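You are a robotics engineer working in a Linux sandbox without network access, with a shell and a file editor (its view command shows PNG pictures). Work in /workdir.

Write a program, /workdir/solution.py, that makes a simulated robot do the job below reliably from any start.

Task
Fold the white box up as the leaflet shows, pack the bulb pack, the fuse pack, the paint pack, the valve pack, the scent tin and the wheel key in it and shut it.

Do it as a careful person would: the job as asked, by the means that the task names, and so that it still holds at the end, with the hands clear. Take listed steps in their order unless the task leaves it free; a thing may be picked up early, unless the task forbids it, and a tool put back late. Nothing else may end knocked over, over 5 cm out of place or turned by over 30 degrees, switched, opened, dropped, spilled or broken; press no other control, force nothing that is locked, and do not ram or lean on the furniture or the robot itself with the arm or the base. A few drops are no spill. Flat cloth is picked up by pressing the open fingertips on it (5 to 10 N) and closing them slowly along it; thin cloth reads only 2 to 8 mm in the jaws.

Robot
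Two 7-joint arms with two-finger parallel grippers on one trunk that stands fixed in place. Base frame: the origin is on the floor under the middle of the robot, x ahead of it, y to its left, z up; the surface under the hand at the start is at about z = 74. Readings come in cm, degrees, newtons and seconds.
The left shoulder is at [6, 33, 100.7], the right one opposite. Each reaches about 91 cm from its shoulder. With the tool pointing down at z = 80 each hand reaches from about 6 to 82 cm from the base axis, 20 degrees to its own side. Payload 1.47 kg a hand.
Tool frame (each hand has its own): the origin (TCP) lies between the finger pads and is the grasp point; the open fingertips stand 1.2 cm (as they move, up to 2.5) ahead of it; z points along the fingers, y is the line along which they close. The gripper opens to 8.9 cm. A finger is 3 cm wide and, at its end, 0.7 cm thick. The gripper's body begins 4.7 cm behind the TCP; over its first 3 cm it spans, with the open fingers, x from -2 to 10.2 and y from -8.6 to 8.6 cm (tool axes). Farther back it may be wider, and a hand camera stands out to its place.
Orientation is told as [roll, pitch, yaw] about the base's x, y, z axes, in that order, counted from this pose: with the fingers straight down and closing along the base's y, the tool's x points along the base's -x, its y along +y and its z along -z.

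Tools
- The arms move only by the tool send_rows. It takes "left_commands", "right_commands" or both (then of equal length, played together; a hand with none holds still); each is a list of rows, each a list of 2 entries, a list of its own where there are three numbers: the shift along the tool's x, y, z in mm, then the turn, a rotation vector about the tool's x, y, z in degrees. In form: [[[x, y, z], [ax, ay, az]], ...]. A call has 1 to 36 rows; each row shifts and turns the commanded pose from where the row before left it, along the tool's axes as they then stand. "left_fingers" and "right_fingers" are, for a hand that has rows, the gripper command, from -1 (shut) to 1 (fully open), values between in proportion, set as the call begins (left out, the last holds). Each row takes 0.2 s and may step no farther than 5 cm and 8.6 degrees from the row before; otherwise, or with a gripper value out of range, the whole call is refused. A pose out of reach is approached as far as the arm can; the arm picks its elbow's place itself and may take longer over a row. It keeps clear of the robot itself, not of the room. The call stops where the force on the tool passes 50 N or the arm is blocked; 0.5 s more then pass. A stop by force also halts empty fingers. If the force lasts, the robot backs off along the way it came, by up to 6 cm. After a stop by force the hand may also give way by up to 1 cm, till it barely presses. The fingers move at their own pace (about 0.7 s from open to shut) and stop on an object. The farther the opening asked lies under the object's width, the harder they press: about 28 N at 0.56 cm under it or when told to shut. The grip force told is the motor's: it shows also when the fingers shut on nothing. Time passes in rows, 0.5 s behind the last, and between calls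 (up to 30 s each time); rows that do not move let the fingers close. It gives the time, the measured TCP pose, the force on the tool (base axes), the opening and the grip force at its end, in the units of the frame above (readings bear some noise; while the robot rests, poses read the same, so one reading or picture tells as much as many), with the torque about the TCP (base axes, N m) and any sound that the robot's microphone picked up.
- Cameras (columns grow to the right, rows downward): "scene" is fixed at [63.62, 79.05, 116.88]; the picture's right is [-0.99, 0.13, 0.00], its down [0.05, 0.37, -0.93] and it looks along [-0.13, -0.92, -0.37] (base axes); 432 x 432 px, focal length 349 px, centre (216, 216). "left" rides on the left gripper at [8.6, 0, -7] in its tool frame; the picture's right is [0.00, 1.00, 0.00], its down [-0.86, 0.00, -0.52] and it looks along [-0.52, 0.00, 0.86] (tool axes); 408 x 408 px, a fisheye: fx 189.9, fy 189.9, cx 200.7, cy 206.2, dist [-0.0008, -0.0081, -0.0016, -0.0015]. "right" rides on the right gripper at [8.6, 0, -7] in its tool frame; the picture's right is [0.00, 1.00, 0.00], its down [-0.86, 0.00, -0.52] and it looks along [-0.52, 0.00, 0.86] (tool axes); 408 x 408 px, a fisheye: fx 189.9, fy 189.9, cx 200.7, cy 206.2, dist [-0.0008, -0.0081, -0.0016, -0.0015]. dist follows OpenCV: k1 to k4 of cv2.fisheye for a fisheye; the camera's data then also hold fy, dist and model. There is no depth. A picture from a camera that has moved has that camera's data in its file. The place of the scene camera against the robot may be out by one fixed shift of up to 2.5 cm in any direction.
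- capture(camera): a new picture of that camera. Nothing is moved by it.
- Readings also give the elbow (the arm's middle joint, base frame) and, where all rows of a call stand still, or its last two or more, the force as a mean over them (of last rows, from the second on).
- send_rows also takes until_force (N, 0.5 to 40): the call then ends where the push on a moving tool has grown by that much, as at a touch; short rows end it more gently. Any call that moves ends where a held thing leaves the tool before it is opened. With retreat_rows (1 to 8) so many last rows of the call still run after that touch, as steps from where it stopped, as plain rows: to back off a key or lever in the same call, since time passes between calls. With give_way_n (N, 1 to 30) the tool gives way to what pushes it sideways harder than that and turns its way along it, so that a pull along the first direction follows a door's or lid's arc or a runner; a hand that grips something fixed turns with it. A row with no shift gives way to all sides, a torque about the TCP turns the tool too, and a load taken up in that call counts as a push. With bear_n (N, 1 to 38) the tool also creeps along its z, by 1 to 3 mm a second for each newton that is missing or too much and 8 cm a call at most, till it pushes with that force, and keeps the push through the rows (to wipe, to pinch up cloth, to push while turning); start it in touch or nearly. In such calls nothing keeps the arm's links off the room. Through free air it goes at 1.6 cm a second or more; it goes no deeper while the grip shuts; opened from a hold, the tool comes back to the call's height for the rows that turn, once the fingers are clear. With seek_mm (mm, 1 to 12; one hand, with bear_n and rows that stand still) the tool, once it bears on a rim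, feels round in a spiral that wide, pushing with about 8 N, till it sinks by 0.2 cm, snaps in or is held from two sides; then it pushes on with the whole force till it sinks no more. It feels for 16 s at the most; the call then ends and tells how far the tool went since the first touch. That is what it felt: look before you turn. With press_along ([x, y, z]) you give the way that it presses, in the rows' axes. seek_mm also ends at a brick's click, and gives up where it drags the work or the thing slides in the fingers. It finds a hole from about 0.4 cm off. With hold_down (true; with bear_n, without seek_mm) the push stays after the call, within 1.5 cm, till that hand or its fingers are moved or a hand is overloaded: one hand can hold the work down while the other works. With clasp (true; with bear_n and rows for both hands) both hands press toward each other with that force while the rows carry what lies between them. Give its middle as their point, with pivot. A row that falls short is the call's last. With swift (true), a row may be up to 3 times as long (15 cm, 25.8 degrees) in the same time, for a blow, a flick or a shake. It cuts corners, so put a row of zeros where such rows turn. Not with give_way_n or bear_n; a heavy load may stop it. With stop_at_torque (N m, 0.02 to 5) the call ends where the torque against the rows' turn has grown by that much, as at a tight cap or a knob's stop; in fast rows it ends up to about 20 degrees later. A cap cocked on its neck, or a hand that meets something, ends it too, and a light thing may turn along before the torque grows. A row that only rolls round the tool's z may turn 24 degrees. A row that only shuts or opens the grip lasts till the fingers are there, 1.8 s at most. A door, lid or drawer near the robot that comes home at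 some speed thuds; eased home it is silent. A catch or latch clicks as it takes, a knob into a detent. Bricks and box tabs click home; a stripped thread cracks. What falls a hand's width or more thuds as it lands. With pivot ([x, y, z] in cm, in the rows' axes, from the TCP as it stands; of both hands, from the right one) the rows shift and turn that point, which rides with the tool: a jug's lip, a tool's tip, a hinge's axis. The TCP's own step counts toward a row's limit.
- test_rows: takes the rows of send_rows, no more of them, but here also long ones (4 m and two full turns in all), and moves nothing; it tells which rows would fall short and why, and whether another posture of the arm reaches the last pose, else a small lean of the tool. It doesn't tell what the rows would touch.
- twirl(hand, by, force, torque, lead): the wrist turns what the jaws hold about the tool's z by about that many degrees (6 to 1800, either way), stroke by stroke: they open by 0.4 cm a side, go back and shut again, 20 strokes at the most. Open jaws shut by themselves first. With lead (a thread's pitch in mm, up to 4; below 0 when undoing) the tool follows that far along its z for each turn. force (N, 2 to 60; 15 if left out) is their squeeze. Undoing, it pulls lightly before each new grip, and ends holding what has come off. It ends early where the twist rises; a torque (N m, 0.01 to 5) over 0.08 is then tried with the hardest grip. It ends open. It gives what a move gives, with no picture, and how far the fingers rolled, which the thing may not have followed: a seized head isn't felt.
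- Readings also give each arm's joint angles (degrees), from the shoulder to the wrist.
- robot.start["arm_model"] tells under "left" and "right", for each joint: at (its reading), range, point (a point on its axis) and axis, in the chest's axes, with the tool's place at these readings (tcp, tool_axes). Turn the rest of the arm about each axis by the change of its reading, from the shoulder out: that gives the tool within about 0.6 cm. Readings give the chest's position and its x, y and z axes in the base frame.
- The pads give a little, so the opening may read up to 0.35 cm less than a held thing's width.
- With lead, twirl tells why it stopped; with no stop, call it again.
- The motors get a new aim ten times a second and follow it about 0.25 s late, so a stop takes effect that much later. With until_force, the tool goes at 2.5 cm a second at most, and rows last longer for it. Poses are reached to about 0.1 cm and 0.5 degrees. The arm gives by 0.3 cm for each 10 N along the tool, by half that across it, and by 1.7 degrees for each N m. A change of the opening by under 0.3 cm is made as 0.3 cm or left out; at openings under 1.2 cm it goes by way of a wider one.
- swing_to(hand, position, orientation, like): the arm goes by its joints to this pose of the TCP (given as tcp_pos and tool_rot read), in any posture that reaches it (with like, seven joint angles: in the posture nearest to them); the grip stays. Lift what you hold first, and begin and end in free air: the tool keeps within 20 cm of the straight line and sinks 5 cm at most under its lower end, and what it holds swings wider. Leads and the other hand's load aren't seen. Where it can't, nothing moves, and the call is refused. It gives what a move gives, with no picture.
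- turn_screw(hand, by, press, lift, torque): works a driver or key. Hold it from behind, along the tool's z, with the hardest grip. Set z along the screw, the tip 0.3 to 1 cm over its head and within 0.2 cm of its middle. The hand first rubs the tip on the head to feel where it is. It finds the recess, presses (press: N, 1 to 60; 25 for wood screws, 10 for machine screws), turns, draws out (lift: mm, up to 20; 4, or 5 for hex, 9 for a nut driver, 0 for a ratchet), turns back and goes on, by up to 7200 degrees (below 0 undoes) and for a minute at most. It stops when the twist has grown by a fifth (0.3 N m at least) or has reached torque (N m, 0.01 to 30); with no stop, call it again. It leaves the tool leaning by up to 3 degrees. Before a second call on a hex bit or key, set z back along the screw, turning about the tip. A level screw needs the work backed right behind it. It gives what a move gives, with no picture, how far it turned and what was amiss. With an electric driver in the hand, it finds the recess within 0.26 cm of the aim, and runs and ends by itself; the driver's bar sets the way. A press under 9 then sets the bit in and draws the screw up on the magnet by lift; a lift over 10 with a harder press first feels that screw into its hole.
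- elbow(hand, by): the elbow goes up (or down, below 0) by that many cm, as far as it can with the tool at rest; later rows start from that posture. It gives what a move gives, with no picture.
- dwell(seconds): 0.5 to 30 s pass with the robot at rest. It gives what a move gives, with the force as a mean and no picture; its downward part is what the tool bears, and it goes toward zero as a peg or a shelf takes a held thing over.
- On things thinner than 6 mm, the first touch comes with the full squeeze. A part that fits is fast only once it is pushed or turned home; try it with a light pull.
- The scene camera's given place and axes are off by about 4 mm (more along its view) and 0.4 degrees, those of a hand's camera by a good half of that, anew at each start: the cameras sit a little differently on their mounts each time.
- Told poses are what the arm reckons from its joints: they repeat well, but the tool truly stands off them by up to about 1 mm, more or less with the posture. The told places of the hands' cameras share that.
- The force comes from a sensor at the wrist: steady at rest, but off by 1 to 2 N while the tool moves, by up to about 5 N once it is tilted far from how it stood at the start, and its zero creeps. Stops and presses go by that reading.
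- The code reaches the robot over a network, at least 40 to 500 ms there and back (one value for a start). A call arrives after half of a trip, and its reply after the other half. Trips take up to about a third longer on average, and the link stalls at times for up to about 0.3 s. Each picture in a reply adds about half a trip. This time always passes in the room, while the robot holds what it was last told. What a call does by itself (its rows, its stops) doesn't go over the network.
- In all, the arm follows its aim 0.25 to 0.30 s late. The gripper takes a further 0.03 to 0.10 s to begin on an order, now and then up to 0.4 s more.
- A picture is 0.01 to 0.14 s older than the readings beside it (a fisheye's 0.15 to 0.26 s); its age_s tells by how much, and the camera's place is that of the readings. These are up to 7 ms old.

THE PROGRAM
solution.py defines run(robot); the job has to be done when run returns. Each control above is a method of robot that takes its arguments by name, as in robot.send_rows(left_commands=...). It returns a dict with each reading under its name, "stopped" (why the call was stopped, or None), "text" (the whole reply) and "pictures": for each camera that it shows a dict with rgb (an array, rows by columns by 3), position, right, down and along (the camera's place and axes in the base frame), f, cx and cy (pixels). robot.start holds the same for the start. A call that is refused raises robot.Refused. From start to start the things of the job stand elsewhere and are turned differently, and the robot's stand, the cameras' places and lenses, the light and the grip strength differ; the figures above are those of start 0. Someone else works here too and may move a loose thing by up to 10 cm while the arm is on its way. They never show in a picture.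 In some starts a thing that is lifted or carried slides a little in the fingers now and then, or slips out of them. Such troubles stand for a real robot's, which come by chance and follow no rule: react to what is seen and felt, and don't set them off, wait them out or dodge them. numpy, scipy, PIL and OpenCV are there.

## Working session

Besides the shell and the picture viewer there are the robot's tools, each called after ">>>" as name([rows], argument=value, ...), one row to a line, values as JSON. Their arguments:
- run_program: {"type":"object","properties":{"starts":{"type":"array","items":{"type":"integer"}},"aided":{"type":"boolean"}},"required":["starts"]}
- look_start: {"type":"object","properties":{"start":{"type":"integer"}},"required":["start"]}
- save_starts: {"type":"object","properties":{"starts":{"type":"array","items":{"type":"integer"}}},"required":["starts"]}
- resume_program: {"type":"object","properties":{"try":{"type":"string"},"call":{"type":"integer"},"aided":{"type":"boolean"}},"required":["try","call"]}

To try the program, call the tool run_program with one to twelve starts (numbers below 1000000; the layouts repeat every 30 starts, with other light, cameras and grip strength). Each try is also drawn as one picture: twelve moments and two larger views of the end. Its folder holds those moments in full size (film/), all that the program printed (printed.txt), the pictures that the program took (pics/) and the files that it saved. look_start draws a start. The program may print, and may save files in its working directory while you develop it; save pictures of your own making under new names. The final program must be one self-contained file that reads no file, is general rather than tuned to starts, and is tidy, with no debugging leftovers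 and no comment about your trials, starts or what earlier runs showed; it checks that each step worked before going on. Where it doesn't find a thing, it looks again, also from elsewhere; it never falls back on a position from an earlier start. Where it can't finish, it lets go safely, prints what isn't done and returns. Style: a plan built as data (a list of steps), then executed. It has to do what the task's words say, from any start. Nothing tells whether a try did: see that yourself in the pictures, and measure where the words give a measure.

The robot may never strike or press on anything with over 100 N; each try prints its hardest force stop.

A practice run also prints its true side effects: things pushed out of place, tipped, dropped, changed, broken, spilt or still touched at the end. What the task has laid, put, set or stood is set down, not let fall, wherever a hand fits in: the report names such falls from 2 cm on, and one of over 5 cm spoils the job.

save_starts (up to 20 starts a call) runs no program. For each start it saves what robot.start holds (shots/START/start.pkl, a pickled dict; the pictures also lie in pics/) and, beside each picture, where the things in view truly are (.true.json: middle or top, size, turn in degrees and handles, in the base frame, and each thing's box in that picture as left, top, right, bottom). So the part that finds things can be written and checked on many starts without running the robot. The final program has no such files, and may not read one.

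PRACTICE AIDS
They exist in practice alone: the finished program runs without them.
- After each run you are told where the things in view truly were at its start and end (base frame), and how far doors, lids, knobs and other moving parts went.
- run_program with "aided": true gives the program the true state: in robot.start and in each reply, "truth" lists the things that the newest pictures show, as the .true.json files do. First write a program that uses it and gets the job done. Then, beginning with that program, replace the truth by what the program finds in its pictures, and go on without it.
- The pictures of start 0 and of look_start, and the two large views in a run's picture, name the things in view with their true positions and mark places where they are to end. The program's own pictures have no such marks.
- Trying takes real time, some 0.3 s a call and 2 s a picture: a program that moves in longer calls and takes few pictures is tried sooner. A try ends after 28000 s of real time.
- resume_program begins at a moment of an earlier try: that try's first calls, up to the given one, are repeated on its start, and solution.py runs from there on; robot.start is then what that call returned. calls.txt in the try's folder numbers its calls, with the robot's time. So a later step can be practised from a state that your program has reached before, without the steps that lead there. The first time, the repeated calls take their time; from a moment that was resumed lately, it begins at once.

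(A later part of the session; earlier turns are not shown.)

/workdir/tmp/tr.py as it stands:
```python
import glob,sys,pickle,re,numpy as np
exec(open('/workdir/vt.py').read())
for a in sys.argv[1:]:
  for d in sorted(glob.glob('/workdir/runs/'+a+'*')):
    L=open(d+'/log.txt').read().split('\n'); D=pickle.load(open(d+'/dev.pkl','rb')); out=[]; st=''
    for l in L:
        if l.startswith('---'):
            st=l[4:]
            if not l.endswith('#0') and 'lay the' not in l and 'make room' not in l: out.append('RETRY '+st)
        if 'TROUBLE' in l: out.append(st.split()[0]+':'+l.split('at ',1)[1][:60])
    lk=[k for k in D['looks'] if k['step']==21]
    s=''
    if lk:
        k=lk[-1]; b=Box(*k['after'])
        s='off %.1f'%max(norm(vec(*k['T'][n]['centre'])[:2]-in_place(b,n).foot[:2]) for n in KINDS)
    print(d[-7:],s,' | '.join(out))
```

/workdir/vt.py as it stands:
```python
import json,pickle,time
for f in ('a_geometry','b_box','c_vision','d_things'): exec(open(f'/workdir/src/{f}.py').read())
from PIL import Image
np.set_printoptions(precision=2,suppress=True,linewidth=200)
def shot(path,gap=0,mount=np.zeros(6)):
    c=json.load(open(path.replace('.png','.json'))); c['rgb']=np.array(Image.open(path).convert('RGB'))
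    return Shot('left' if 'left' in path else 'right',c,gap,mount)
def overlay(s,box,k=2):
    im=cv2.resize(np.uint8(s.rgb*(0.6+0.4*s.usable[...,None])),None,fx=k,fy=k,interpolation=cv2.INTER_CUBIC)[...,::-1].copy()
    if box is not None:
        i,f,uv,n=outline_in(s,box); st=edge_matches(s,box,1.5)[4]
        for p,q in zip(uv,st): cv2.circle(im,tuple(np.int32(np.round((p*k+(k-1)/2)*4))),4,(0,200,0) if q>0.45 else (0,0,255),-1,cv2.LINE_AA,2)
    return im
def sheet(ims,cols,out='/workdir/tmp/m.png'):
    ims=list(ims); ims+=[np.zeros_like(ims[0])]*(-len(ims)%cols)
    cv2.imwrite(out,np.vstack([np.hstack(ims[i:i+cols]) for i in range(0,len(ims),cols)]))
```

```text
truly, at the end (base frame, cm): white box inside top [53.0, 8.9, 74.3], turned 180.0 degrees; white box wall top middle [53.0, 16.9, 79.0], turned to 88.5 degrees (shut 90.0, open 0.0); white box front wall middle [53.0, 17.2, 76.6], turned to 89.4 degrees (shut 90.0, open 0.0); white box inner wall middle [53.0, 16.5, 76.6], turned to 90.6 degrees (shut 90.0, open 0.0); white box lid flap middle [53.0, 16.1, 76.5], turned to 85.5 degrees (shut 90.0, open 0.0); white box lid middle [53.0, 8.3, 78.7], turned to 94.2 degrees (shut 90.0, open 0.0); white box right side middle [42.8, 9.1, 76.6], turned to 89.5 degrees (shut 90.0, open 0.0); white box left lid wing middle [62.6, 8.6, 76.9], turned to 91.9 degrees (shut 90.0, open 0.0); white box left side middle [63.2, 9.0, 76.6], turned to 89.5 degrees (shut 90.0, open 0.0); white box back wall middle [53.0, 0.8, 76.6], turned to 87.5 degrees (shut 90.0, open 0.0)
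truly, parts that move: white box right front ear turns from 90 (shut) to 0 (open) degrees: -0 at the start, -5.5 to 139.4 on the way, 89.6 at the end; white box right lid wing turns from 90 (shut) to 0 (open) degrees: 0 at the start, 0 to 149.8 on the way, 89.3 at the end; white box right side turns from 90 (shut) to 0 (open) degrees: 0 at the start, 0 to 137.1 on the way, 89.5 at the end; white box lid flap turns from 90 (shut) to 0 (open) degrees: 0 at the start, 0 to 103.9 on the way, 85.5 at the end; white box front wall turns from 90 (shut) to 0 (open) degrees: -0 at the start, -0 to 90.6 on the way, 89.4 at the end; white box lid turns from 90 (shut) to 0 (open) degrees: 0 at the start, -1.6 to 94.2 on the way, 94.2 at the end; white box wall top turns from 90 (shut) to 0 (open) degrees: -0 at the start, -0 to 98.5 on the way, 88.5 at the end; white box inner wall turns from 90 (shut) to 0 (open) degrees: 0 at the start, 0 to 109.1 on the way, 90.6 at the end
ALL DONE t=1275 troubles 1

start 82: the program ran to its end; ended at 1277 s after 570 calls; force stops 0; side effects: none; picture: runs/076_start82/film.png
truly, at the start (base frame, cm): white box middle [61.4, -2.8, 74.1], turned -5.0 degrees; bulb pack middle [50.0, -35.7, 75.7], turned 133.0 degrees; white box inside top [61.5, -2.6, 74.3], turned -5.0 degrees; fuse pack middle [47.1, -24.1, 75.0], turned -69.0 degrees; paint pack middle [57.7, -26.7, 75.3], turned 85.0 degrees; valve pack middle [84.2, 46.6, 75.1], turned 33.0 degrees; scent tin middle [59.0, 45.1, 75.3], turned 20.0 degrees; wheel key middle [46.3, 28.7, 75.8], turned 56.0 degrees; white box left lid wing middle [51.8, 19.1, 74.1], turned to 0.0 degrees (shut 90.0, open 0.0); white box left front ear middle [48.0, -12.3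, 74.1], turned to -0.0 degrees (shut 90.0, open 0.0); white box left back ear middle [49.9, 8.9, 74.1], turned to 0.0 degrees (shut 90.0, open 0.0); white box lid flap middle [64.2, 27.3, 74.1], turned to 0.0 degrees (shut 90.0, open 0.0); white box lid middle [63.3, 17.8, 74.1], turned to 0.0 degrees (shut 90.0, open 0.0); white box left side middle [48.9, -1.6, 74.1], turned to 0.0 degrees (shut 90.0, open 0.0); white box front wall middle [60.5, -13.3, 74.1], turned to -0.0 degrees (shut 90.0, open 0.0); white box wall top middle [60.2, -16.0, 74.1], turned to -0.0 degrees (shut 90.0, open 0.0)
truly, at the end (base frame, cm): white box inside top [52.7, -8.9, 74.3], turned 0.0 degrees; white box wall top middle [52.7, -16.9, 79.0], turned to 88.1 degrees (shut 90.0, open 0.0); white box front wall middle [52.7, -17.2, 76.6], turned to 89.4 degrees (shut 90.0, open 0.0); white box inner wall middle [52.7, -16.5, 76.6], turned to 91.0 degrees (shut 90.0, open 0.0); white box lid flap middle [52.7, -16.1, 76.3], turned to 85.0 degrees (shut 90.0, open 0.0); white box lid middle [52.7, -8.3, 78.6], turned to 94.8 degrees (shut 90.0, open 0.0); white box left side middle [42.6, -9.1, 76.6], turned to 89.6 degrees (shut 90.0, open 0.0); white box right lid wing middle [62.4, -8.5, 76.8], turned to 89.9 degrees (shut 90.0, open 0.0); white box right side middle [62.9, -9.0, 76.6], turned to 89.6 degrees (shut 90.0, open 0.0); white box back wall middle [52.7, -0.8, 76.6], turned to 87.7 degrees (shut 90.0, open 0.0)
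truly, parts that move: white box left lid wing turns from 90 (shut) to 0 (open) degrees: 0 at the start, 0 to 149.7 on the way, 89.1 at the end; white box left front ear turns from 90 (shut) to 0 (open) degrees: -0 at the start, -5.9 to 139.9 on the way, 89.6 at the end; white box left back ear turns from 90 (shut) to 0 (open) degrees: 0 at the start, -5.9 to 141.3 on the way, 89.4 at the end; white box lid flap turns from 90 (shut) to 0 (open) degrees: 0 at the start, 0 to 106 on the way, 85 at the end; white box lid turns from 90 (shut) to 0 (open) degrees: 0 at the start, -1.9 to 94.8 on the way, 94.8 at the end; white box left side turns from 90 (shut) to 0 (open) degrees: 0 at the start, 0 to 137.3 on the way, 89.6 at the end; white box front wall turns from 90 (shut) to 0 (open) degrees: -0 at the start, -0 to 90.6 on the way, 89.4 at the end; white box wall top turns from 90 (shut) to 0 (open) degrees: -0 at the start, -0 to 99.3 on the way, 88.1 at the end
ALL DONE t=1276 troubles 0

start 84: the program ran to its end; ended at 1242 s after 520 calls; force stops 0; side effects: none; picture: runs/076_start84/film.png
truly, at the start (base frame, cm): white box middle [57.5, -1.0, 74.1], turned -5.0 degrees; bulb pack middle [64.7, -37.0, 75.7], turned -84.0 degrees; white box inside top [57.6, -0.9, 74.3], turned -5.0 degrees; fuse pack middle [79.2, -31.7, 75.0], turned 13.0 degrees; paint pack middle [47.6, -33.4, 75.3], turned 37.0 degrees; valve pack middle [49.6, 39.5, 75.1], turned -144.0 degrees; scent tin middle [67.8, 35.7, 75.3], turned -172.0 degrees; wheel key middle [73.3, 53.2, 75.8], turned -30.0 degrees; white box left lid wing middle [47.7, 20.8, 74.1], turned to 0.0 degrees (shut 90.0, open 0.0); white box left back ear middle [45.9, 10.5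, 74.1], turned to 0.0 degrees (shut 90.0, open 0.0); white box lid middle [59.2, 19.5, 74.1], turned to 0.0 degrees (shut 90.0, open 0.0); white box back wall middle [58.4, 9.5, 74.1], turned to -0.0 degrees (shut 90.0, open 0.0); white box lid flap middle [60.0, 29.1, 74.1], turned to 0.0 degrees (shut 90.0, open 0.0); white box left front ear middle [44.2, -10.7, 74.1], turned to -0.0 degrees (shut 90.0, open 0.0); white box left side middle [45.0, 0.0, 74.1], turned to 0.0 degrees (shut 90.0, open 0.0); white box wall top middle [56.5, -14.3, 74.1], turned to -0.0 degrees (shut 90.0, open 0.0)
truly, at the end (base frame, cm): white box inside top [52.6, -9.6, 74.3], turned -1.0 degrees; white box wall top middle [52.5, -17.6, 79.0], turned to 89.0 degrees (shut 90.0, open 0.0); white box front wall middle [52.5, -18.0, 76.6], turned to 89.4 degrees (shut 90.0, open 0.0); white box inner wall middle [52.5, -17.2, 76.6], turned to 90.1 degrees (shut 90.0, open 0.0); white box lid flap middle [52.5, -16.9, 76.4], turned to 88.0 degrees (shut 90.0, open 0.0); white box lid middle [52.6, -9.3, 78.7], turned to 92.2 degrees (shut 90.0, open 0.0); white box left lid wing middle [42.9, -9.4, 76.8], turned to 89.6 degrees (shut 90.0, open 0.0); white box left side middle [42.5, -9.6, 76.6], turned to 89.4 degrees (shut 90.0, open 0.0); white box right lid wing middle [62.3, -9.7, 76.8], turned to 92.2 degrees (shut 90.0, open 0.0); white box right side middle [62.8, -9.9, 76.6], turned to 89.4 degrees (shut 90.0, open 0.0); white box back wall middle [52.8, -1.6, 76.6], turned to 90.0 degrees (shut 90.0, open 0.0)
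truly, parts that move: white box left lid wing turns from 90 (shut) to 0 (open) degrees: 0 at the start, 0 to 149.9 on the way, 89.6 at the end; white box left back ear turns from 90 (shut) to 0 (open) degrees: 0 at the start, -7.6 to 144.2 on the way, 89.6 at the end; white box lid turns from 90 (shut) to 0 (open) degrees: 0 at the start, -1.5 to 92.2 on the way, 92.2 at the end; white box back wall turns from 90 (shut) to 0 (open) degrees: -0 at the start, -1.4 to 90.6 on the way, 90 at the end; white box lid flap turns from 90 (shut) to 0 (open) degrees: 0 at the start, 0 to 107.3 on the way, 88 at the end; white box left front ear turns from 90 (shut) to 0 (open) degrees: -0 at the start, -7.7 to 138.1 on the way, 89.6 at the end; white box left side turns from 90 (shut) to 0 (open) degrees: 0 at the start, 0 to 138.2 on the way, 89.4 at the end; white box wall top turns from 90 (shut) to 0 (open) degrees: -0 at the start, -0 to 98.4 on the way, 89 at the end
ALL DONE t=1242 troubles 0

start 85: the program ran to its end; ended at 1259 s after 537 calls; force stops 0; side effects: none; picture: runs/076_start85/film.png
truly, at the start (base frame, cm): white box middle [47.1, -13.7, 74.1], turned -12.0 degrees; bulb pack middle [64.1, -32.3, 75.7], turned -18.0 degrees; white box inside top [47.2, -13.5, 74.3], turned -12.0 degrees; fuse pack middle [54.4, -49.5, 75.0], turned 3.0 degrees; paint pack middle [47.4, -41.1, 75.3], turned -8.0 degrees; valve pack middle [51.1, 29.0, 75.1], turned 118.0 degrees; scent tin middle [64.8, 34.2, 75.3], turned 32.0 degrees; wheel key middle [39.1, 28.7, 75.8], turned -97.0 degrees; white box wall top middle [44.3, -26.7, 74.1], turned to -0.0 degrees (shut 90.0, open 0.0); white box inner wall middle [43.7, -29.3, 74.1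], turned to -0.0 degrees (shut 90.0, open 0.0); white box front wall middle [44.9, -24.0, 74.1], turned to -0.0 degrees (shut 90.0, open 0.0); white box right front ear middle [57.1, -26.8, 74.1], turned to -0.0 degrees (shut 90.0, open 0.0); white box left front ear middle [32.6, -21.5, 74.1], turned to -0.0 degrees (shut 90.0, open 0.0); white box right side middle [59.4, -16.3, 74.1], turned to 0.0 degrees (shut 90.0, open 0.0); white box left lid wing middle [40.3, 9.3, 74.1], turned to 0.0 degrees (shut 90.0, open 0.0); white box left side middle [34.8, -11.0, 74.1], turned to 0.0 degrees (shut 90.0, open 0.0)
truly, at the end (base frame, cm): white box inside top [42.9, -8.8, 74.3], turned 0.0 degrees; white box wall top middle [42.9, -16.8, 79.0], turned to 90.4 degrees (shut 90.0, open 0.0); white box front wall middle [42.9, -17.2, 76.6], turned to 89.4 degrees (shut 90.0, open 0.0); white box inner wall middle [42.9, -16.4, 76.6], turned to 88.8 degrees (shut 90.0, open 0.0); white box lid flap middle [42.9, -16.0, 76.4], turned to 84.9 degrees (shut 90.0, open 0.0); white box lid middle [42.9, -8.3, 78.6], turned to 94.8 degrees (shut 90.0, open 0.0); white box right lid wing middle [52.5, -8.5, 76.8], turned to 92.0 degrees (shut 90.0, open 0.0); white box right side middle [53.1, -9.0, 76.6], turned to 89.6 degrees (shut 90.0, open 0.0); white box left lid wing middle [33.2, -8.5, 76.8], turned to 90.1 degrees (shut 90.0, open 0.0); white box left side middle [32.7, -8.9, 76.6], turned to 89.6 degrees (shut 90.0, open 0.0); white box back wall middle [42.9, -0.7, 76.6], turned to 87.5 degrees (shut 90.0, open 0.0)
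truly, parts that move: white box wall top turns from 90 (shut) to 0 (open) degrees: -0 at the start, -0 to 98.5 on the way, 90.4 at the end; white box inner wall turns from 90 (shut) to 0 (open) degrees: -0 at the start, -0 to 109.2 on the way, 88.8 at the end; white box front wall turns from 90 (shut) to 0 (open) degrees: -0 at the start, -0 to 92.3 on the way, 89.4 at the end; white box right front ear turns from 90 (shut) to 0 (open) degrees: -0 at the start, -11.8 to 141 on the way, 89.6 at the end; white box left front ear turns from 90 (shut) to 0 (open) degrees: -0 at the start, -7.2 to 135.7 on the way, 89.6 at the end; white box right side turns from 90 (shut) to 0 (open) degrees: 0 at the start, 0 to 140.2 on the way, 89.6 at the end; white box left lid wing turns from 90 (shut) to 0 (open) degrees: 0 at the start, 0 to 151 on the way, 90.1 at the end; white box left side turns from 90 (shut) to 0 (open) degrees: 0 at the start, 0 to 138 on the way, 89.6 at the end
ALL DONE t=1259 troubles 1

start 86: the program ran to its end; ended at 1219 s after 538 calls; force stops 0; side effects: none; picture: runs/076_start86/film.png
truly, at the start (base frame, cm): white box middle [60.1, -18.6, 74.1], turned 25.0 degrees; bulb pack middle [51.2, -60.3, 75.7], turned -130.0 degrees; white box inside top [60.1, -18.5, 74.3], turned 25.0 degrees; fuse pack middle [58.5, -51.6, 75.0], turned -142.0 degrees; paint pack middle [50.6, -42.6, 75.3], turned 167.0 degrees; valve pack middle [75.1, 12.4, 75.1], turned -63.0 degrees; scent tin middle [49.9, 30.3, 75.3], turned 77.0 degrees; wheel key middle [47.4, 21.3, 75.8], turned -169.0 degrees; white box left side middle [48.7, -23.8, 74.1], turned to 0.0 degrees (shut 90.0, open 0.0); white box left front ear middle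 [53.2, -33.6, 74.1], turned to -0.0 degrees (shut 90.0, open 0.0); white box lid middle [51.6, 0.1, 74.1], turned to -0.0 degrees (shut 90.0, open 0.0); white box lid flap middle [47.6, 8.9, 74.1], turned to 0.0 degrees (shut 90.0, open 0.0); white box left lid wing middle [40.9, -4.4, 74.1], turned to 0.0 degrees (shut 90.0, open 0.0); white box left back ear middle [44.4, -14.3, 74.1], turned to 0.0 degrees (shut 90.0, open 0.0); white box back wall middle [55.8, -9.0, 74.1], turned to -0.0 degrees (shut 90.0, open 0.0); white box right lid wing middle [62.0, 5.2, 74.1], turned to 0.0 degrees (shut 90.0, open 0.0)
truly, at the end (base frame, cm): white box inside top [52.9, -9.1, 74.3], turned 0.0 degrees; white box wall top middle [52.8, -17.1, 79.0], turned to 89.7 degrees (shut 90.0, open 0.0); white box lid flap middle [52.8, -16.3, 76.9], turned to 86.8 degrees (shut 90.0, open 0.0); white box front wall middle [52.8, -17.4, 76.6], turned to 89.4 degrees (shut 90.0, open 0.0); white box inner wall middle [52.8, -16.7, 76.6], turned to 89.4 degrees (shut 90.0, open 0.0); white box lid middle [52.9, -8.5, 78.9], turned to 92.8 degrees (shut 90.0, open 0.0); white box left lid wing middle [43.1, -8.8, 77.1], turned to 89.0 degrees (shut 90.0, open 0.0); white box left side middle [42.7, -9.2, 76.6], turned to 89.2 degrees (shut 90.0, open 0.0); white box right lid wing middle [62.5, -8.9, 77.1], turned to 92.7 degrees (shut 90.0, open 0.0); white box right side middle [63.1, -9.3, 76.6], turned to 89.2 degrees (shut 90.0, open 0.0); white box back wall middle [52.9, -1.0, 76.6], turned to 87.4 degrees (shut 90.0, open 0.0)
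truly, parts that move: white box left side turns from 90 (shut) to 0 (open) degrees: 0 at the start, 0 to 138.4 on the way, 89.2 at the end; white box left front ear turns from 90 (shut) to 0 (open) degrees: -0 at the start, -8 to 138.3 on the way, 89.6 at the end; white box lid turns from 90 (shut) to 0 (open) degrees: -0 at the start, -1.5 to 92.8 on the way, 92.8 at the end; white box lid flap turns from 90 (shut) to 0 (open) degrees: 0 at the start, 0 to 103.3 on the way, 86.8 at the end; white box left lid wing turns from 90 (shut) to 0 (open) degrees: 0 at the start, 0 to 150 on the way, 89 at the end; white box left back ear turns from 90 (shut) to 0 (open) degrees: 0 at the start, -8 to 144.2 on the way, 89.4 at the end; white box back wall turns from 90 (shut) to 0 (open) degrees: -0 at the start, -0.5 to 90.5 on the way, 87.4 at the end; white box right lid wing turns from 90 (shut) to 0 (open) degrees: 0 at the start, 0 to 156.8 on the way, 92.7 at the end
ALL DONE t=1219 troubles 0

start 87: the program ran to its end; ended at 1286 s after 504 calls; force stops 0; side effects: none; picture: runs/076_start87/film.png
truly, at the start (base frame, cm): white box middle [62.8, -10.6, 74.1], turned -6.0 degrees; bulb pack middle [64.7, -43.3, 75.7], turned 31.0 degrees; white box inside top [62.8, -10.4, 74.3], turned -6.0 degrees; fuse pack middle [50.8, -33.8, 75.0], turned 93.0 degrees; paint pack middle [52.5, -43.7, 75.3], turned -121.0 degrees; valve pack middle [56.5, 37.6, 75.1], turned -151.0 degrees; scent tin middle [55.8, 27.1, 75.3], turned -105.0 degrees; wheel key middle [47.4, 19.8, 75.8], turned -37.0 degrees; white box inner wall middle [61.2, -26.5, 74.1], turned to 0.0 degrees (shut 90.0, open 0.0); white box left front ear middle [49.3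, -20.0, 74.1], turned to -0.0 degrees (shut 90.0, open 0.0); white box wall top middle [61.5, -23.8, 74.1], turned to -0.0 degrees (shut 90.0, open 0.0); white box front wall middle [61.8, -21.1, 74.1], turned to -0.0 degrees (shut 90.0, open 0.0); white box left side middle [50.3, -9.3, 74.1], turned to 0.0 degrees (shut 90.0, open 0.0); white box right front ear middle [74.2, -22.5, 74.1], turned to -0.0 degrees (shut 90.0, open 0.0); white box left lid wing middle [53.4, 11.4, 74.1], turned to 0.0 degrees (shut 90.0, open 0.0); white box left back ear middle [51.4, 1.1, 74.1], turned to 0.0 degrees (shut 90.0, open 0.0)
truly, at the end (base frame, cm): white box inside top [52.8, -8.8, 74.3], turned 0.0 degrees; white box wall top middle [52.8, -16.8, 79.0], turned to 88.5 degrees (shut 90.0, open 0.0); white box front wall middle [52.8, -17.2, 76.6], turned to 89.4 degrees (shut 90.0, open 0.0); white box inner wall middle [52.8, -16.5, 76.6], turned to 90.7 degrees (shut 90.0, open 0.0); white box lid flap middle [52.8, -16.0, 76.4], turned to 85.0 degrees (shut 90.0, open 0.0); white box lid middle [52.8, -8.3, 78.7], turned to 94.7 degrees (shut 90.0, open 0.0); white box left side middle [42.6, -9.0, 76.6], turned to 89.6 degrees (shut 90.0, open 0.0); white box right lid wing middle [62.4, -8.5, 76.8], turned to 91.9 degrees (shut 90.0, open 0.0); white box right side middle [62.9, -9.0, 76.6], turned to 89.6 degrees (shut 90.0, open 0.0); white box back wall middle [52.8, -0.7, 76.6], turned to 87.5 degrees (shut 90.0, open 0.0)
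truly, parts that move: white box inner wall turns from 90 (shut) to 0 (open) degrees: 0 at the start, 0 to 109.2 on the way, 90.7 at the end; white box left front ear turns from 90 (shut) to 0 (open) degrees: -0 at the start, -8 to 136 on the way, 89.6 at the end; white box wall top turns from 90 (shut) to 0 (open) degrees: -0 at the start, -0 to 98.4 on the way, 88.5 at the end; white box front wall turns from 90 (shut) to 0 (open) degrees: -0 at the start, -0 to 91.3 on the way, 89.4 at the end; white box left side turns from 90 (shut) to 0 (open) degrees: 0 at the start, 0 to 138.3 on the way, 89.6 at the end; white box right front ear turns from 90 (shut) to 0 (open) degrees: -0 at the start, -6.4 to 139.9 on the way, 89.6 at the end; white box left lid wing turns from 90 (shut) to 0 (open) degrees: 0 at the start, 0 to 150.1 on the way, 89.6 at the end; white box left back ear turns from 90 (shut) to 0 (open) degrees: 0 at the start, -7.9 to 142.7 on the way, 89.5 at the end
ALL DONE t=1285 troubles 0

start 88: the program ran to its end; ended at 1225 s after 532 calls; force stops 0; side effects: none; picture: runs/076_start88/film.png
truly, at the start (base frame, cm): white box middle [57.4, -12.4, 74.1], turned 5.0 degrees; bulb pack middle [68.1, -48.5, 75.7], turned -125.0 degrees; white box inside top [57.4, -12.2, 74.3], turned 5.0 degrees; fuse pack middle [79.0, -26.8, 75.0], turned -150.0 degrees; paint pack middle [61.0, -44.0, 75.3], turned 77.0 degrees; valve pack middle [66.8, 36.3, 75.1], turned 30.0 degrees; scent tin middle [54.1, 28.3, 75.3], turned -149.0 degrees; wheel key middle [69.3, 25.7, 75.8], turned 4.0 degrees; white box left front ear middle [45.8, -24.2, 74.1], turned to -0.0 degrees (shut 90.0, open 0.0); white box left lid wing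 middle [44.0, 7.4, 74.1], turned to 0.0 degrees (shut 90.0, open 0.0); white box left side middle [44.9, -13.5, 74.1], turned to 0.0 degrees (shut 90.0, open 0.0); white box left back ear middle [43.9, -3.0, 74.1], turned to 0.0 degrees (shut 90.0, open 0.0); white box front wall middle [58.3, -22.9, 74.1], turned to -0.0 degrees (shut 90.0, open 0.0); white box wall top middle [58.5, -25.7, 74.1], turned to -0.0 degrees (shut 90.0, open 0.0); white box inner wall middle [58.8, -28.3, 74.1], turned to -0.0 degrees (shut 90.0, open 0.0); white box lid middle [55.5, 8.2, 74.1], turned to 0.0 degrees (shut 90.0, open 0.0)
truly, at the end (base frame, cm): white box inside top [52.9, -8.9, 74.3], turned 0.0 degrees; white box wall top middle [52.8, -16.9, 79.0], turned to 88.3 degrees (shut 90.0, open 0.0); white box front wall middle [52.8, -17.2, 76.6], turned to 89.4 degrees (shut 90.0, open 0.0); white box inner wall middle [52.9, -16.5, 76.6], turned to 90.9 degrees (shut 90.0, open 0.0); white box lid flap middle [52.9, -16.1, 76.4], turned to 85.0 degrees (shut 90.0, open 0.0); white box lid middle [52.9, -8.3, 78.7], turned to 94.6 degrees (shut 90.0, open 0.0); white box left side middle [42.7, -9.0, 76.6], turned to 89.6 degrees (shut 90.0, open 0.0); white box right lid wing middle [62.4, -8.6, 76.8], turned to 94.7 degrees (shut 90.0, open 0.0); white box right side middle [63.1, -9.1, 76.6], turned to 89.6 degrees (shut 90.0, open 0.0); white box back wall middle [52.9, -0.8, 76.6], turned to 87.5 degrees (shut 90.0, open 0.0)
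truly, parts that move: white box left front ear turns from 90 (shut) to 0 (open) degrees: -0 at the start, -6.4 to 139.7 on the way, 89.6 at the end; white box left lid wing turns from 90 (shut) to 0 (open) degrees: 0 at the start, 0 to 149.9 on the way, 89.5 at the end; white box left side turns from 90 (shut) to 0 (open) degrees: 0 at the start, 0 to 137.6 on the way, 89.6 at the end; white box left back ear turns from 90 (shut) to 0 (open) degrees: 0 at the start, -6.4 to 143.9 on the way, 89.5 at the end; white box front wall turns from 90 (shut) to 0 (open) degrees: -0 at the start, -0 to 90.6 on the way, 89.4 at the end; white box wall top turns from 90 (shut) to 0 (open) degrees: -0 at the start, -0 to 98.1 on the way, 88.3 at the end; white box inner wall turns from 90 (shut) to 0 (open) degrees: -0 at the start, -0 to 109.1 on the way, 90.9 at the end; white box lid turns from 90 (shut) to 0 (open) degrees: 0 at the start, -1.5 to 94.6 on the way, 94.6 at the end
ALL DONE t=1225 troubles 0

start 89: the program ran to its end; ended at 1365 s after 540 calls; force stops 0; side effects: none; picture: runs/076_start89/film.png
truly, at the start (base frame, cm): white box middle [55.7, -15.6, 74.1], turned 24.0 degrees; bulb pack middle [68.6, -38.5, 75.7], turned 17.0 degrees; white box inside top [55.6, -15.4, 74.3], turned 24.0 degrees; fuse pack middle [50.8, -40.0, 75.0], turned -20.0 degrees; paint pack middle [45.7, -48.7, 75.3], turned -14.0 degrees; valve pack middle [61.7, 19.8, 75.1], turned 75.0 degrees; scent tin middle [50.0, 41.4, 75.3], turned 117.0 degrees; wheel key middle [43.7, 25.4, 75.8], turned 161.0 degrees; white box lid middle [47.2, 3.2, 74.1], turned to -0.0 degrees (shut 90.0, open 0.0); white box lid flap middle [43.3, 12.0, 74.1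], turned to 0.0 degrees (shut 90.0, open 0.0); white box right lid wing middle [57.6, 8.2, 74.1], turned to 0.0 degrees (shut 90.0, open 0.0); white box left lid wing middle [36.6, -1.2, 74.1], turned to 0.0 degrees (shut 90.0, open 0.0); white box back wall middle [51.4, -5.9, 74.1], turned to -0.0 degrees (shut 90.0, open 0.0); white box right back ear middle [62.8, -0.8, 74.1], turned to 0.0 degrees (shut 90.0, open 0.0); white box left back ear middle [39.9, -11.1, 74.1], turned to 0.0 degrees (shut 90.0, open 0.0); white box left side middle [44.2, -20.7, 74.1], turned to 0.0 degrees (shut 90.0, open 0.0)
truly, at the end (base frame, cm): white box inside top [47.8, -8.9, 74.3], turned 0.0 degrees; white box wall top middle [47.8, -16.9, 79.0], turned to 89.5 degrees (shut 90.0, open 0.0); white box front wall middle [47.8, -17.2, 76.6], turned to 89.4 degrees (shut 90.0, open 0.0); white box inner wall middle [47.8, -16.5, 76.6], turned to 89.6 degrees (shut 90.0, open 0.0); white box lid flap middle [47.8, -16.1, 76.3], turned to 84.7 degrees (shut 90.0, open 0.0); white box lid middle [47.8, -8.3, 78.6], turned to 94.9 degrees (shut 90.0, open 0.0); white box left side middle [37.6, -9.0, 76.6], turned to 89.7 degrees (shut 90.0, open 0.0); white box right lid wing middle [57.5, -8.6, 76.8], turned to 90.0 degrees (shut 90.0, open 0.0); white box right side middle [57.9, -9.0, 76.6], turned to 89.7 degrees (shut 90.0, open 0.0); white box back wall middle [47.8, -0.8, 76.6], turned to 87.5 degrees (shut 90.0, open 0.0)
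truly, parts that move: white box lid turns from 90 (shut) to 0 (open) degrees: -0 at the start, -1.5 to 94.9 on the way, 94.9 at the end; white box lid flap turns from 90 (shut) to 0 (open) degrees: 0 at the start, 0 to 107.9 on the way, 84.7 at the end; white box right lid wing turns from 90 (shut) to 0 (open) degrees: 0 at the start, 0 to 151 on the way, 90 at the end; white box left lid wing turns from 90 (shut) to 0 (open) degrees: 0 at the start, 0 to 150.3 on the way, 89.7 at the end; white box back wall turns from 90 (shut) to 0 (open) degrees: -0 at the start, -1.2 to 90.5 on the way, 87.5 at the end; white box right back ear turns from 90 (shut) to 0 (open) degrees: 0 at the start, -10.3 to 140.7 on the way, 89.4 at the end; white box left back ear turns from 90 (shut) to 0 (open) degrees: 0 at the start, -6.7 to 144 on the way, 89.5 at the end; white box left side turns from 90 (shut) to 0 (open) degrees: 0 at the start, 0 to 137.7 on the way, 89.7 at the end
ALL DONE t=1365 troubles 1

start 90: the program ran to its end; ended at 1241 s after 559 calls; force stops 0; side effects: none; picture: runs/076_start90/film.png
truly, at the start (base frame, cm): white box middle [56.6, -8.9, 74.1], turned -25.0 degrees; bulb pack middle [50.1, -35.8, 75.7], turned 9.0 degrees; white box inside top [56.7, -8.7, 74.3], turned -25.0 degrees; fuse pack middle [73.3, -42.0, 75.0], turned -138.0 degrees; paint pack middle [58.9, -40.0, 75.3], turned 77.0 degrees; valve pack middle [46.9, 16.1, 75.1], turned -67.0 degrees; scent tin middle [44.0, 29.5, 75.3], turned 1.0 degrees; wheel key middle [58.3, 26.6, 75.8], turned 89.0 degrees; white box left back ear middle [49.6, 5.9, 74.1], turned to 0.0 degrees (shut 90.0, open 0.0); white box left lid wing middle [54.8,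 15.0, 74.1], turned to 0.0 degrees (shut 90.0, open 0.0); white box inner wall middle [49.9, -23.4, 74.1], turned to 0.0 degrees (shut 90.0, open 0.0); white box left side middle [45.2, -3.6, 74.1], turned to 0.0 degrees (shut 90.0, open 0.0); white box wall top middle [51.0, -21.0, 74.1], turned to -0.0 degrees (shut 90.0, open 0.0); white box back wall middle [61.0, 0.7, 74.1], turned to -0.0 degrees (shut 90.0, open 0.0); white box lid middle [65.2, 9.9, 74.1], turned to 0.0 degrees (shut 90.0, open 0.0); white box front wall middle [52.2, -18.5, 74.1], turned to -0.0 degrees (shut 90.0, open 0.0)
truly, at the end (base frame, cm): white box inside top [47.8, -8.9, 74.3], turned 0.0 degrees; white box wall top middle [47.7, -16.9, 79.0], turned to 88.6 degrees (shut 90.0, open 0.0); white box front wall middle [47.7, -17.3, 76.6], turned to 89.4 degrees (shut 90.0, open 0.0); white box inner wall middle [47.7, -16.6, 76.6], turned to 90.5 degrees (shut 90.0, open 0.0); white box lid flap middle [47.7, -16.1, 76.4], turned to 85.0 degrees (shut 90.0, open 0.0); white box lid middle [47.8, -8.4, 78.7], turned to 94.7 degrees (shut 90.0, open 0.0); white box left side middle [37.6, -9.1, 76.6], turned to 89.6 degrees (shut 90.0, open 0.0); white box right lid wing middle [57.4, -8.6, 76.8], turned to 92.0 degrees (shut 90.0, open 0.0); white box right side middle [57.9, -9.1, 76.6], turned to 89.6 degrees (shut 90.0, open 0.0); white box back wall middle [47.8, -0.8, 76.6], turned to 87.5 degrees (shut 90.0, open 0.0)
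truly, parts that move: white box left back ear turns from 90 (shut) to 0 (open) degrees: 0 at the start, -9 to 144.3 on the way, 89.8 at the end; white box left lid wing turns from 90 (shut) to 0 (open) degrees: 0 at the start, 0 to 150.1 on the way, 89.6 at the end; white box inner wall turns from 90 (shut) to 0 (open) degrees: 0 at the start, 0 to 109.2 on the way, 90.5 at the end; white box left side turns from 90 (shut) to 0 (open) degrees: 0 at the start, 0 to 138.9 on the way, 89.6 at the end; white box wall top turns from 90 (shut) to 0 (open) degrees: -0 at the start, -0 to 98.4 on the way, 88.6 at the end; white box back wall turns from 90 (shut) to 0 (open) degrees: -0 at the start, -1.4 to 90.5 on the way, 87.5 at the end; white box lid turns from 90 (shut) to 0 (open) degrees: 0 at the start, -1.5 to 94.7 on the way, 94.7 at the end; white box front wall turns from 90 (shut) to 0 (open) degrees: -0 at the start, -0 to 90.8 on the way, 89.4 at the end
ALL DONE t=1241 troubles 0
```

```bash
cd /workdir; python tmp/tr.py 076; grep -H thud runs/076*/log.txt | cut -c1-260
```

```text
start78 off 0.3 18:407: the paint pack is not in the grip | RETRY 18 pack the paint pack #1
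start79 off 0.4 14:382: the box seems to have been moved | RETRY 14 raise the back wall #1
start80 off 0.4 18:407: a thing slipped out of the fingers | RETRY 18 pack the paint pack #1
start81 off 0.2 17:429: the fuse pack is not in the grip | RETRY 17 pack the fuse pack #1
start82 off 0.3 
start84 off 0.3 
start85 off 0.2 12:313: a pose is out of reach | RETRY 12 fold the near wing in #1
start86 off 0.3 
start87 off 0.2 
start88 off 0.3 
start89 off 0.4 16:389: the place for a thing is not free | RETRY 16 pack the bulb pack #1
start90 off 0.5 
```

```bash
cd /workdir; echo 85; grep -n -B8 -A8 "TROUBLE" runs/076_start85/log.txt | cut -c1-420; echo; echo 89; grep -n -B10 -A10 "TROUBLE" runs/076_start89/log.txt | cut -c1-200; tail -14 runs/076_start89/notes.txt; echo 86; tail -22 runs/076_start86/log.txt | cut -c1-170
```

```text
85
343-307 t=696 l p[19.37, 15.39, 85.43] F[-0.5, -0.4, 0.4] g0.0/21.2 | r* p[37.28, 12.09, 82.98] F[0.6, -0.2, 0.1] g0.0/21.5  ## send_rows lJ[102, -65, -29, 181, -60, 72, 113] E[14, 56, 117]  rJ[44, 18, 9, 123, 37, 26, 20] E[16, -23, 127]
344-308 t=702 l p[19.37, 15.39, 85.44] F[-0.6, -0.5, 0.5] g0.0/20.9 | r* p[37.33, 12.27, 76.78] F[1.1, 0.2, 1.7] g0.0/22.3 stopped in row 25 (right hand): the force on the tool changed by as much as was asked; the commanded pose now lies on the row's line, as far along as the tool got ## send_rows lJ[102, -65, -29, 181, -60, 72, 113] E[14, 56, 117]  rJ[41, 27, 12, 122, 43, 18, 13] E[19, -20, 124]
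345-309 t=703 l p[19.35, 15.39, 85.44] F[-0.6, -0.4, 0.3] g0.0/21.3 | r* p[37.28, 12.24, 76.58] F[-0.2, 0.4, 17.3] g0.0/21.8  ## send_rows lJ[102, -65, -29, 181, -60, 72, 113] E[14, 56, 117]  rJ[40, 28, 14, 123, 45, 16, 10] E[19, -20, 124]
346-310 t=704 l p[19.34, 15.38, 85.45] F[-0.4, -0.4, 0.5] g0.0/21.4 | r* p[37.26, 12.22, 76.55] F[-0.8, 0.0, 25.4] g0.0/21.7  ## send_rows lJ[102, -65, -29, 181, -60, 72, 113] E[14, 56, 117]  rJ[40, 28, 15, 123, 46, 15, 9] E[19, -20, 124]
347-311 capture {'camera': 'left'}
348-312 capture {'camera': 'right'}
349-313 t=707 l* p[19.3, 15.26, 81.07] F[-0.9, -0.4, -0.3] g0.0/21.7 | r p[37.26, 12.22, 76.55] F[-0.7, 1.0, 24.7] g0.0/21.8 left hand out of reach, approached as far as the arm can: row 2 (row 2: the arm would meet the robot's body; short by 2.6 cm and 0.0 degrees) ## send_rows lJ[128, -81, -66, 181, -90, 99, 128] E[28, 52, 107]  rJ[40, 28, 15, 123, 46, 15, 9] E[19, -20, 124]
350-  !! 313 left hand out of reach, approached as far as the arm can: row 2 (row 2: the arm would meet the robot's body; short by 2.6 cm and 0.0 degrees)
351:  TROUBLE at 313: a pose is out of reach
352-314 t=708 l* p[19.39, 15.12, 88.04] F[-0.8, 0.4, 0.3] g0.0/21.3 | r p[37.26, 12.22, 76.55] F[-0.8, -0.1, 25.2] g0.0/21.4  ## send_rows lJ[134, -86, -46, 175, -70, 108, 125] E[29, 51, 106]  rJ[40, 28, 15, 123, 46, 15, 9] E[19, -20, 124]
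353-315 t=710 l p[19.41, 15.13, 88.03] F[-0.7, 0.0, 0.3] g0.0/21.8 | r* p[37.21, 12.13, 84.52] F[0.4, 0.1, 0.2] g0.0/21.4  ## send_rows lJ[134, -86, -46, 175, -70, 108, 125] E[29, 51, 106]  rJ[42, 16, 10, 125, 37, 25, 20] E[15, -24, 127]
354-316 t=712 l* p[33.2, 18.88, 100.0] F[-0.1, -0.2, 0.4] g0.0/21.9 | r* p[31.7, -10.1, 90.93] F[0.4, 0.0, 0.1] g0.0/21.6  ## send_rows lJ[129, -92, -46, 134, -58, 122, 90] E[27, 53, 103]  rJ[37, -20, 5, 147, 2, 53, 41] E[2, -36, 130]
355-317 capture {'camera': 'right'}
356-318 capture {'camera': 'left'}
357-319 t=714 l* p[33.16, 18.83, 105.12] F[-0.4, -0.4, 0.4] g0.0/21.4 | r p[31.7, -10.11, 90.93] F[0.6, 0.1, 0.2] g0.0/22.0  ## send_rows lJ[132, -86, -41, 126, -53, 124, 91] E[28, 52, 107]  rJ[37, -20, 5, 147, 2, 53, 41] E[2, -36, 130]
358-320 t=718 l p[46.06, 22.01, 104.94] F[-0.6, -1.0, 0.2] g0.0/21.4 | r p[31.71, -10.11, 90.93] F[0.5, 0.2, -0.1] g0.0/21.9  ## swing_to lJ[15, -12, 0, 116, 0, 76, 15] E[5, 33, 130]  rJ[37, -20, 5, 147, 2, 53, 41] E[2, -36, 130]
359-321 t=722 l* p[34.08, 26.32, 99.99] F[-0.4, -0.5, 0.2] g0.0/20.9 | r* p[32.19, -17.9, 90.94] F[0.5, 0.2, -0.3] g0.0/21.8  ## send_rows lJ[18, -38, -4, 145, -2, 73, -10] E[-7, 38, 127]  rJ[36, -30, -6, 154, -3, 55, 9] E[-2, -39, 129]

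89
428---- 16 pack the bulb pack #0
429-381 t=962 l* p[41.93, 42.0, 100.96] F[0.4, -0.5, -0.9] g0.0/22.4 | r p[42.2, -10.95, 90.95] F[0.2, -0.2, 0.5] g0.0/22.4  ## send_rows lJ[-2, -21, -10, 131, -4, 70, -10] E[0, 34, 130]  rJ[22, -5, 9
430-382 t=966 l p[41.93, 41.96, 100.97] F[0.3, -0.6, -1.0] g0.0/22.1 | r* p[59.98, -41.49, 86.76] F[0.3, -0.1, 0.4] g6.2/0.2  ## send_rows lJ[-2, -21, -10, 131, -4, 70, -10] E[0, 34, 130]  rJ[3, 21, -
431-383 capture {'camera': 'right'}
432-384 t=969 l p[41.94, 41.95, 100.97] F[0.4, -0.7, -1.2] g0.0/22.4 | r* p[68.48, -38.83, 81.78] F[0.0, -0.2, 0.1] g6.2/0.1  ## send_rows lJ[-2, -21, -10, 131, -4, 70, -10] E[0, 34, 130]  rJ[3, 40, -
433-385 t=972 l p[41.93, 41.96, 100.97] F[0.5, -0.6, -1.3] g0.0/22.3 | r* p[68.53, -38.78, 77.42] F[-0.1, -0.2, 0.5] g6.2/0.1  ## send_rows lJ[-2, -21, -10, 131, -4, 70, -10] E[0, 34, 130]  rJ[2, 44, 
434-386 t=975 l p[41.94, 41.96, 100.97] F[0.6, -0.5, -1.1] g0.0/22.7 | r* p[68.52, -38.79, 77.45] F[0.0, -0.2, 0.7] g3.76/10.6  ## send_rows lJ[-2, -21, -10, 131, -4, 70, -10] E[0, 34, 130]  rJ[2, 44,
435-387 t=976 l p[41.94, 41.96, 100.97] F[0.5, -0.7, -1.2] g0.0/22.0 | r* p[68.52, -38.81, 81.73] F[-0.1, -0.2, -0.1] g3.72/12.7  ## send_rows lJ[-2, -21, -10, 131, -4, 70, -10] E[0, 34, 130]  rJ[2, 4
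436-388 t=981 l p[41.94, 41.95, 100.97] F[0.5, -0.5, -1.3] g0.0/22.8 | r* p[53.26, -11.65, 84.37] F[0.3, -0.4, -0.2] g3.72/12.0  ## send_rows lJ[-2, -21, -10, 131, -4, 70, -10] E[0, 34, 130]  rJ[51, 2
437-389 t=985 l p[41.93, 41.96, 100.97] F[0.4, -0.6, -1.0] g0.0/22.7 | r* p[53.23, -11.61, 79.61] F[-0.1, -0.3, 0.0] g3.72/12.3 stopped in row 2 (right hand): the force on the tool changed by as much 
438:  TROUBLE at 389: the place for a thing is not free
439-390 t=990 l p[41.94, 41.95, 100.97] F[0.5, -0.4, -1.1] g0.0/22.4 | r* p[68.5, -38.81, 79.86] F[-0.2, -0.4, -0.1] g3.72/12.8  ## send_rows lJ[-2, -21, -10, 131, -4, 70, -10] E[0, 34, 130]  rJ[1, 42
440-391 t=992 l p[41.94, 41.96, 100.97] F[0.6, -0.6, -1.1] g0.0/22.5 | r* p[68.51, -38.73, 79.23] F[0.0, -0.3, 0.3] g3.72/12.3 stopped in row 1 (right hand): the force on the tool changed by as much a
441-392 t=994 l p[41.94, 41.96, 100.97] F[0.4, -0.6, -1.1] g0.0/22.3 | r* p[68.49, -38.83, 79.21] F[-0.1, -0.2, 0.5] g4.76/0.0  ## send_rows lJ[-2, -21, -10, 131, -4, 70, -10] E[0, 34, 130]  rJ[3, 42,
442-393 t=996 l p[41.95, 41.95, 100.97] F[0.5, -0.6, -1.0] g0.0/22.8 | r* p[68.55, -38.89, 88.12] F[-0.2, -0.4, 0.0] g4.76/0.0  ## send_rows lJ[-2, -21, -10, 131, -4, 70, -10] E[0, 34, 130]  rJ[3, 36,
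443-394 t=997 l* p[41.94, 41.96, 100.97] F[0.5, -0.5, -1.2] g0.0/22.5 | r p[68.6, -38.87, 88.17] F[-0.2, -0.2, 0.3] g4.76/0.0  ## send_rows lJ[-2, -21, -10, 131, -4, 70, -10] E[0, 34, 130]  rJ[3, 36, 
444-395 t=998 l p[41.94, 41.96, 100.97] F[0.5, -0.6, -1.1] g0.0/22.4 | r* p[68.6, -38.87, 88.19] F[-0.1, -0.3, 0.4] g4.76/0.0  ## send_rows lJ[-2, -21, -10, 131, -4, 70, -10] E[0, 34, 130]  rJ[3, 36, 
445-396 t=1002 l* p[43.24, 17.91, 99.87] F[0.3, -0.5, -1.2] g0.0/22.3 | r* p[42.33, -10.99, 91.0] F[0.0, -0.3, 0.5] g0.0/22.8  ## send_rows lJ[10, -15, 12, 127, 3, 67, 20] E[3, 32, 130]  rJ[27, -4, 4,
446-397 capture {'camera': 'right'}
447-398 capture {'camera': 'left'}
448-399 t=1008 l* p[43.24, 17.91, 99.88] F[0.7, -0.6, -1.2] g0.0/22.4 | r* p[42.35, -11.02, 90.99] F[0.1, -0.2, 0.4] g0.0/22.5  ## send_rows lJ[10, -15, 12, 127, 3, 67, 20] E[3, 32, 130]  rJ[27, -4, 5
[14 c339 t845] lay the blank along  ag0.60 (6.1 -9.1 89.8) ERR[ 0.12 -0.22] -0.2 tilt0 
[14 c356 t889] start the back wall ag0.62 (6.1 -9.1 89.6) ERR[ 0.11 -0.23] -0.4 tilt0 BW=21/21 FL=55/59
[14 c371 t935] raise the back wall ag0.64 (6.1 -9.1 89.5) ERR[ 0.1  -0.24] -0.5 tilt0 BW=42 FL=59/59 fBE=83 nBE=85/86 nW=84/90
[15 c380 t957] pull the box onto th ag0.67 (11.5 -9.1 90.0) 
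  TROUBLE at 389: the place for a thing is not free
[16 c407 t1016] pack the bulb pack ag0.67 (11.5 -9.1 90.0) ERR[ 0.14 -0.21] -0.0 tilt0 fW=92/90
[16 c426 t1063] pack the bulb pack ag0.72 (11.6 -9.1 90.1)  in:b
[17 c443 t1107] pack the fuse pack ag0.72 (11.6 -9.0 90.1)  in:f,b
[18 c458 t1144] pack the paint pack ag0.74 (11.6 -9.1 90.1) ERR[ 0.12 -0.27] 0.1 tilt0  in:f,p,b
[19 c476 t1193] pack the valve pack ag0.74 (11.6 -9.0 90.1) ERR[ 0.08 -0.24] 0.1 tilt0  in:f,p,b,v
[20 c491 t1234] pack the scent tin ag0.74 (11.6 -9.0 90.0) ERR[ 0.07 -0.24] 0.0 tilt0  in:f,p,v,s,b
[21 c507 t1279] pack the wheel key ag0.78 (11.6 -9.0 90.1) ERR[ 0.09 -0.24] 0.1 tilt0  in:f,w,p,v,s,b
[22 c536 t1350] shut the lid ag0.90 (11.5 -9.1 89.7) BW=88/88 LID=95/95 FL=69/85 in:f,w,p,v,s,b
ALL DONE
86
518 t=1174 l p[53.08, -2.59, 81.34] F[-0.2, 1.2, 0.9] g6.79/0.0 | r* p[52.96, -20.47, 84.06] F[-0.3, 0.4, 0.2] g0.0/22.2  ## send_rows lJ[28, 28, 4, 112, 50, 33, -11] E[2
519 t=1177 l p[53.08, -2.59, 81.47] F[-0.8, 1.4, 3.5] g6.88/1.0 | r* p[52.95, -17.55, 81.76] F[-0.6, -2.7, -0.1] g0.0/22.2  ## send_rows lJ[28, 28, 4, 112, 50, 34, -11] E
520 t=1179 l* p[53.13, -2.98, 81.01] F[-2.6, 2.1, 7.0] g6.96/3.3 | r p[52.93, -17.55, 81.71] F[-0.5, -2.7, -0.1] g0.0/22.3  ## send_rows lJ[32, 28, 0, 110, 43, 34, -2] E[
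521 t=1180 l* p[53.12, -2.95, 80.72] F[-0.6, 1.9, 5.6] g6.91/2.9 | r p[52.94, -17.52, 81.76] F[-0.7, -2.5, 0.1] g0.0/21.7  ## send_rows lJ[33, 29, 0, 110, 42, 34, -2] E[2
522 t=1182 l* p[53.13, -2.99, 80.57] F[-0.6, 1.2, 6.0] g6.91/3.1 | r p[52.95, -17.56, 81.75] F[-0.4, -2.8, -1.3] g0.0/22.5  ## send_rows lJ[33, 29, 0, 110, 41, 33, -1] E[
523 t=1183 l* p[53.14, -3.07, 80.46] F[-1.2, 1.9, 6.9] g6.96/3.0 | r p[52.95, -17.57, 81.74] F[-0.3, -3.0, -0.1] g0.0/22.0  ## send_rows lJ[34, 29, -1, 110, 40, 33, 0] E[
524 t=1185 l p[53.14, -2.91, 80.32] F[0.3, 0.9, 1.6] g6.84/0.2 | r* p[52.98, -22.69, 83.38] F[-0.3, 0.0, -0.1] g0.0/21.3 stopped in row 3 (left hand): the held thing left
525 t=1186 l* p[53.12, -2.98, 80.55] F[-0.3, 0.8, 2.5] g6.84/0.7 | r p[52.97, -22.68, 83.37] F[-0.3, 0.0, -0.1] g0.0/22.1  ## send_rows lJ[36, 29, -3, 109, 36, 35, 4] E[2
526 t=1187 l* p[53.11, -2.99, 80.35] F[-0.8, 0.6, 3.5] g6.84/1.5 | r p[52.97, -22.68, 83.38] F[-0.4, -0.1, -0.1] g0.0/22.4  ## send_rows lJ[36, 30, -3, 109, 36, 34, 4] E[
527 t=1188 l* p[53.13, -3.04, 80.07] F[-0.3, -0.3, 3.3] g6.84/1.2 | r p[52.97, -22.68, 83.38] F[-0.4, 0.1, -0.2] g0.0/21.8  ## send_rows lJ[36, 30, -3, 109, 36, 34, 4] E[
528 t=1190 l* p[53.12, -3.07, 79.78] F[0.3, -1.1, 2.7] g6.84/1.0 | r p[52.97, -22.69, 83.37] F[-0.6, 0.0, -0.1] g0.0/21.9  ## send_rows lJ[36, 30, -3, 109, 36, 34, 4] E[2
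529 t=1191 l* p[53.12, -2.97, 79.5] F[0.0, -0.8, 3.0] g6.84/1.4 | r p[52.97, -22.68, 83.37] F[-0.6, -0.1, 0.0] g0.0/22.4  ## send_rows lJ[36, 30, -2, 109, 37, 33, 3] E[22
530 t=1196 l p[53.13, -2.98, 79.5] F[-0.1, -0.3, 2.4] g6.84/0.8 | r p[52.97, -22.68, 83.37] F[-0.4, 0.1, -0.1] g0.0/22.0  ## dwell lJ[36, 30, -2, 109, 37, 33, 3] E[22, 22
531 t=1198 l* p[53.17, -2.9, 87.9] F[0.2, -0.4, -0.8] g6.79/0.1 | r p[52.99, -22.69, 83.37] F[-0.3, 0.0, -0.3] g0.0/22.4  ## send_rows lJ[37, 22, -5, 107, 30, 43, 10] E[1
532 t=1202 l* p[48.6, 17.99, 100.47] F[0.9, -0.5, 0.1] g0.0/21.0 | r* p[47.25, -11.07, 90.95] F[-0.3, 0.1, -0.1] g0.0/22.9  ## send_rows lJ[32, -5, -12, 116, -1, 68, 20] 
533 capture {'camera': 'right'}
534 capture {'camera': 'left'}
[22 c534 t1202] shut the lid ag0.89 (11.6 -9.2 89.5) BW=86 LID=92/93 FL=56/87 fBE=84 in:w,p,f,v,b,s
535 t=1214 l* p[48.54, 17.99, 105.43] F[0.8, -0.6, -0.1] g0.0/21.4 | r p[47.26, -11.09, 90.98] F[-0.3, 0.1, 0.0] g0.0/22.2  ## send_rows lJ[31, -6, -11, 109, -1, 76, 20] 
536 t=1216 l p[46.01, 22.02, 105.01] F[0.5, -0.5, 0.5] g0.0/21.2 | r p[47.26, -11.08, 90.98] F[-0.4, 0.0, -0.1] g0.0/22.7  ## swing_to lJ[15, -13, 0, 116, 0, 76, 15] E[5,
537 t=1217 l p[46.04, 22.0, 105.01] F[1.0, -0.8, 0.1] g0.0/21.2 | r* p[47.21, -11.11, 105.03] F[-0.5, 0.2, -0.3] g0.0/22.3  ## send_rows lJ[15, -12, 0, 116, 0, 76, 15] E[
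538 t=1219 l p[46.04, 21.98, 105.02] F[0.7, -0.8, 0.3] g0.0/21.1 | r p[46.02, -22.01, 105.02] F[-0.6, 0.3, 0.1] g0.0/21.9  ## swing_to lJ[15, -12, 0, 116, 0, 76, 15] E[5,
```

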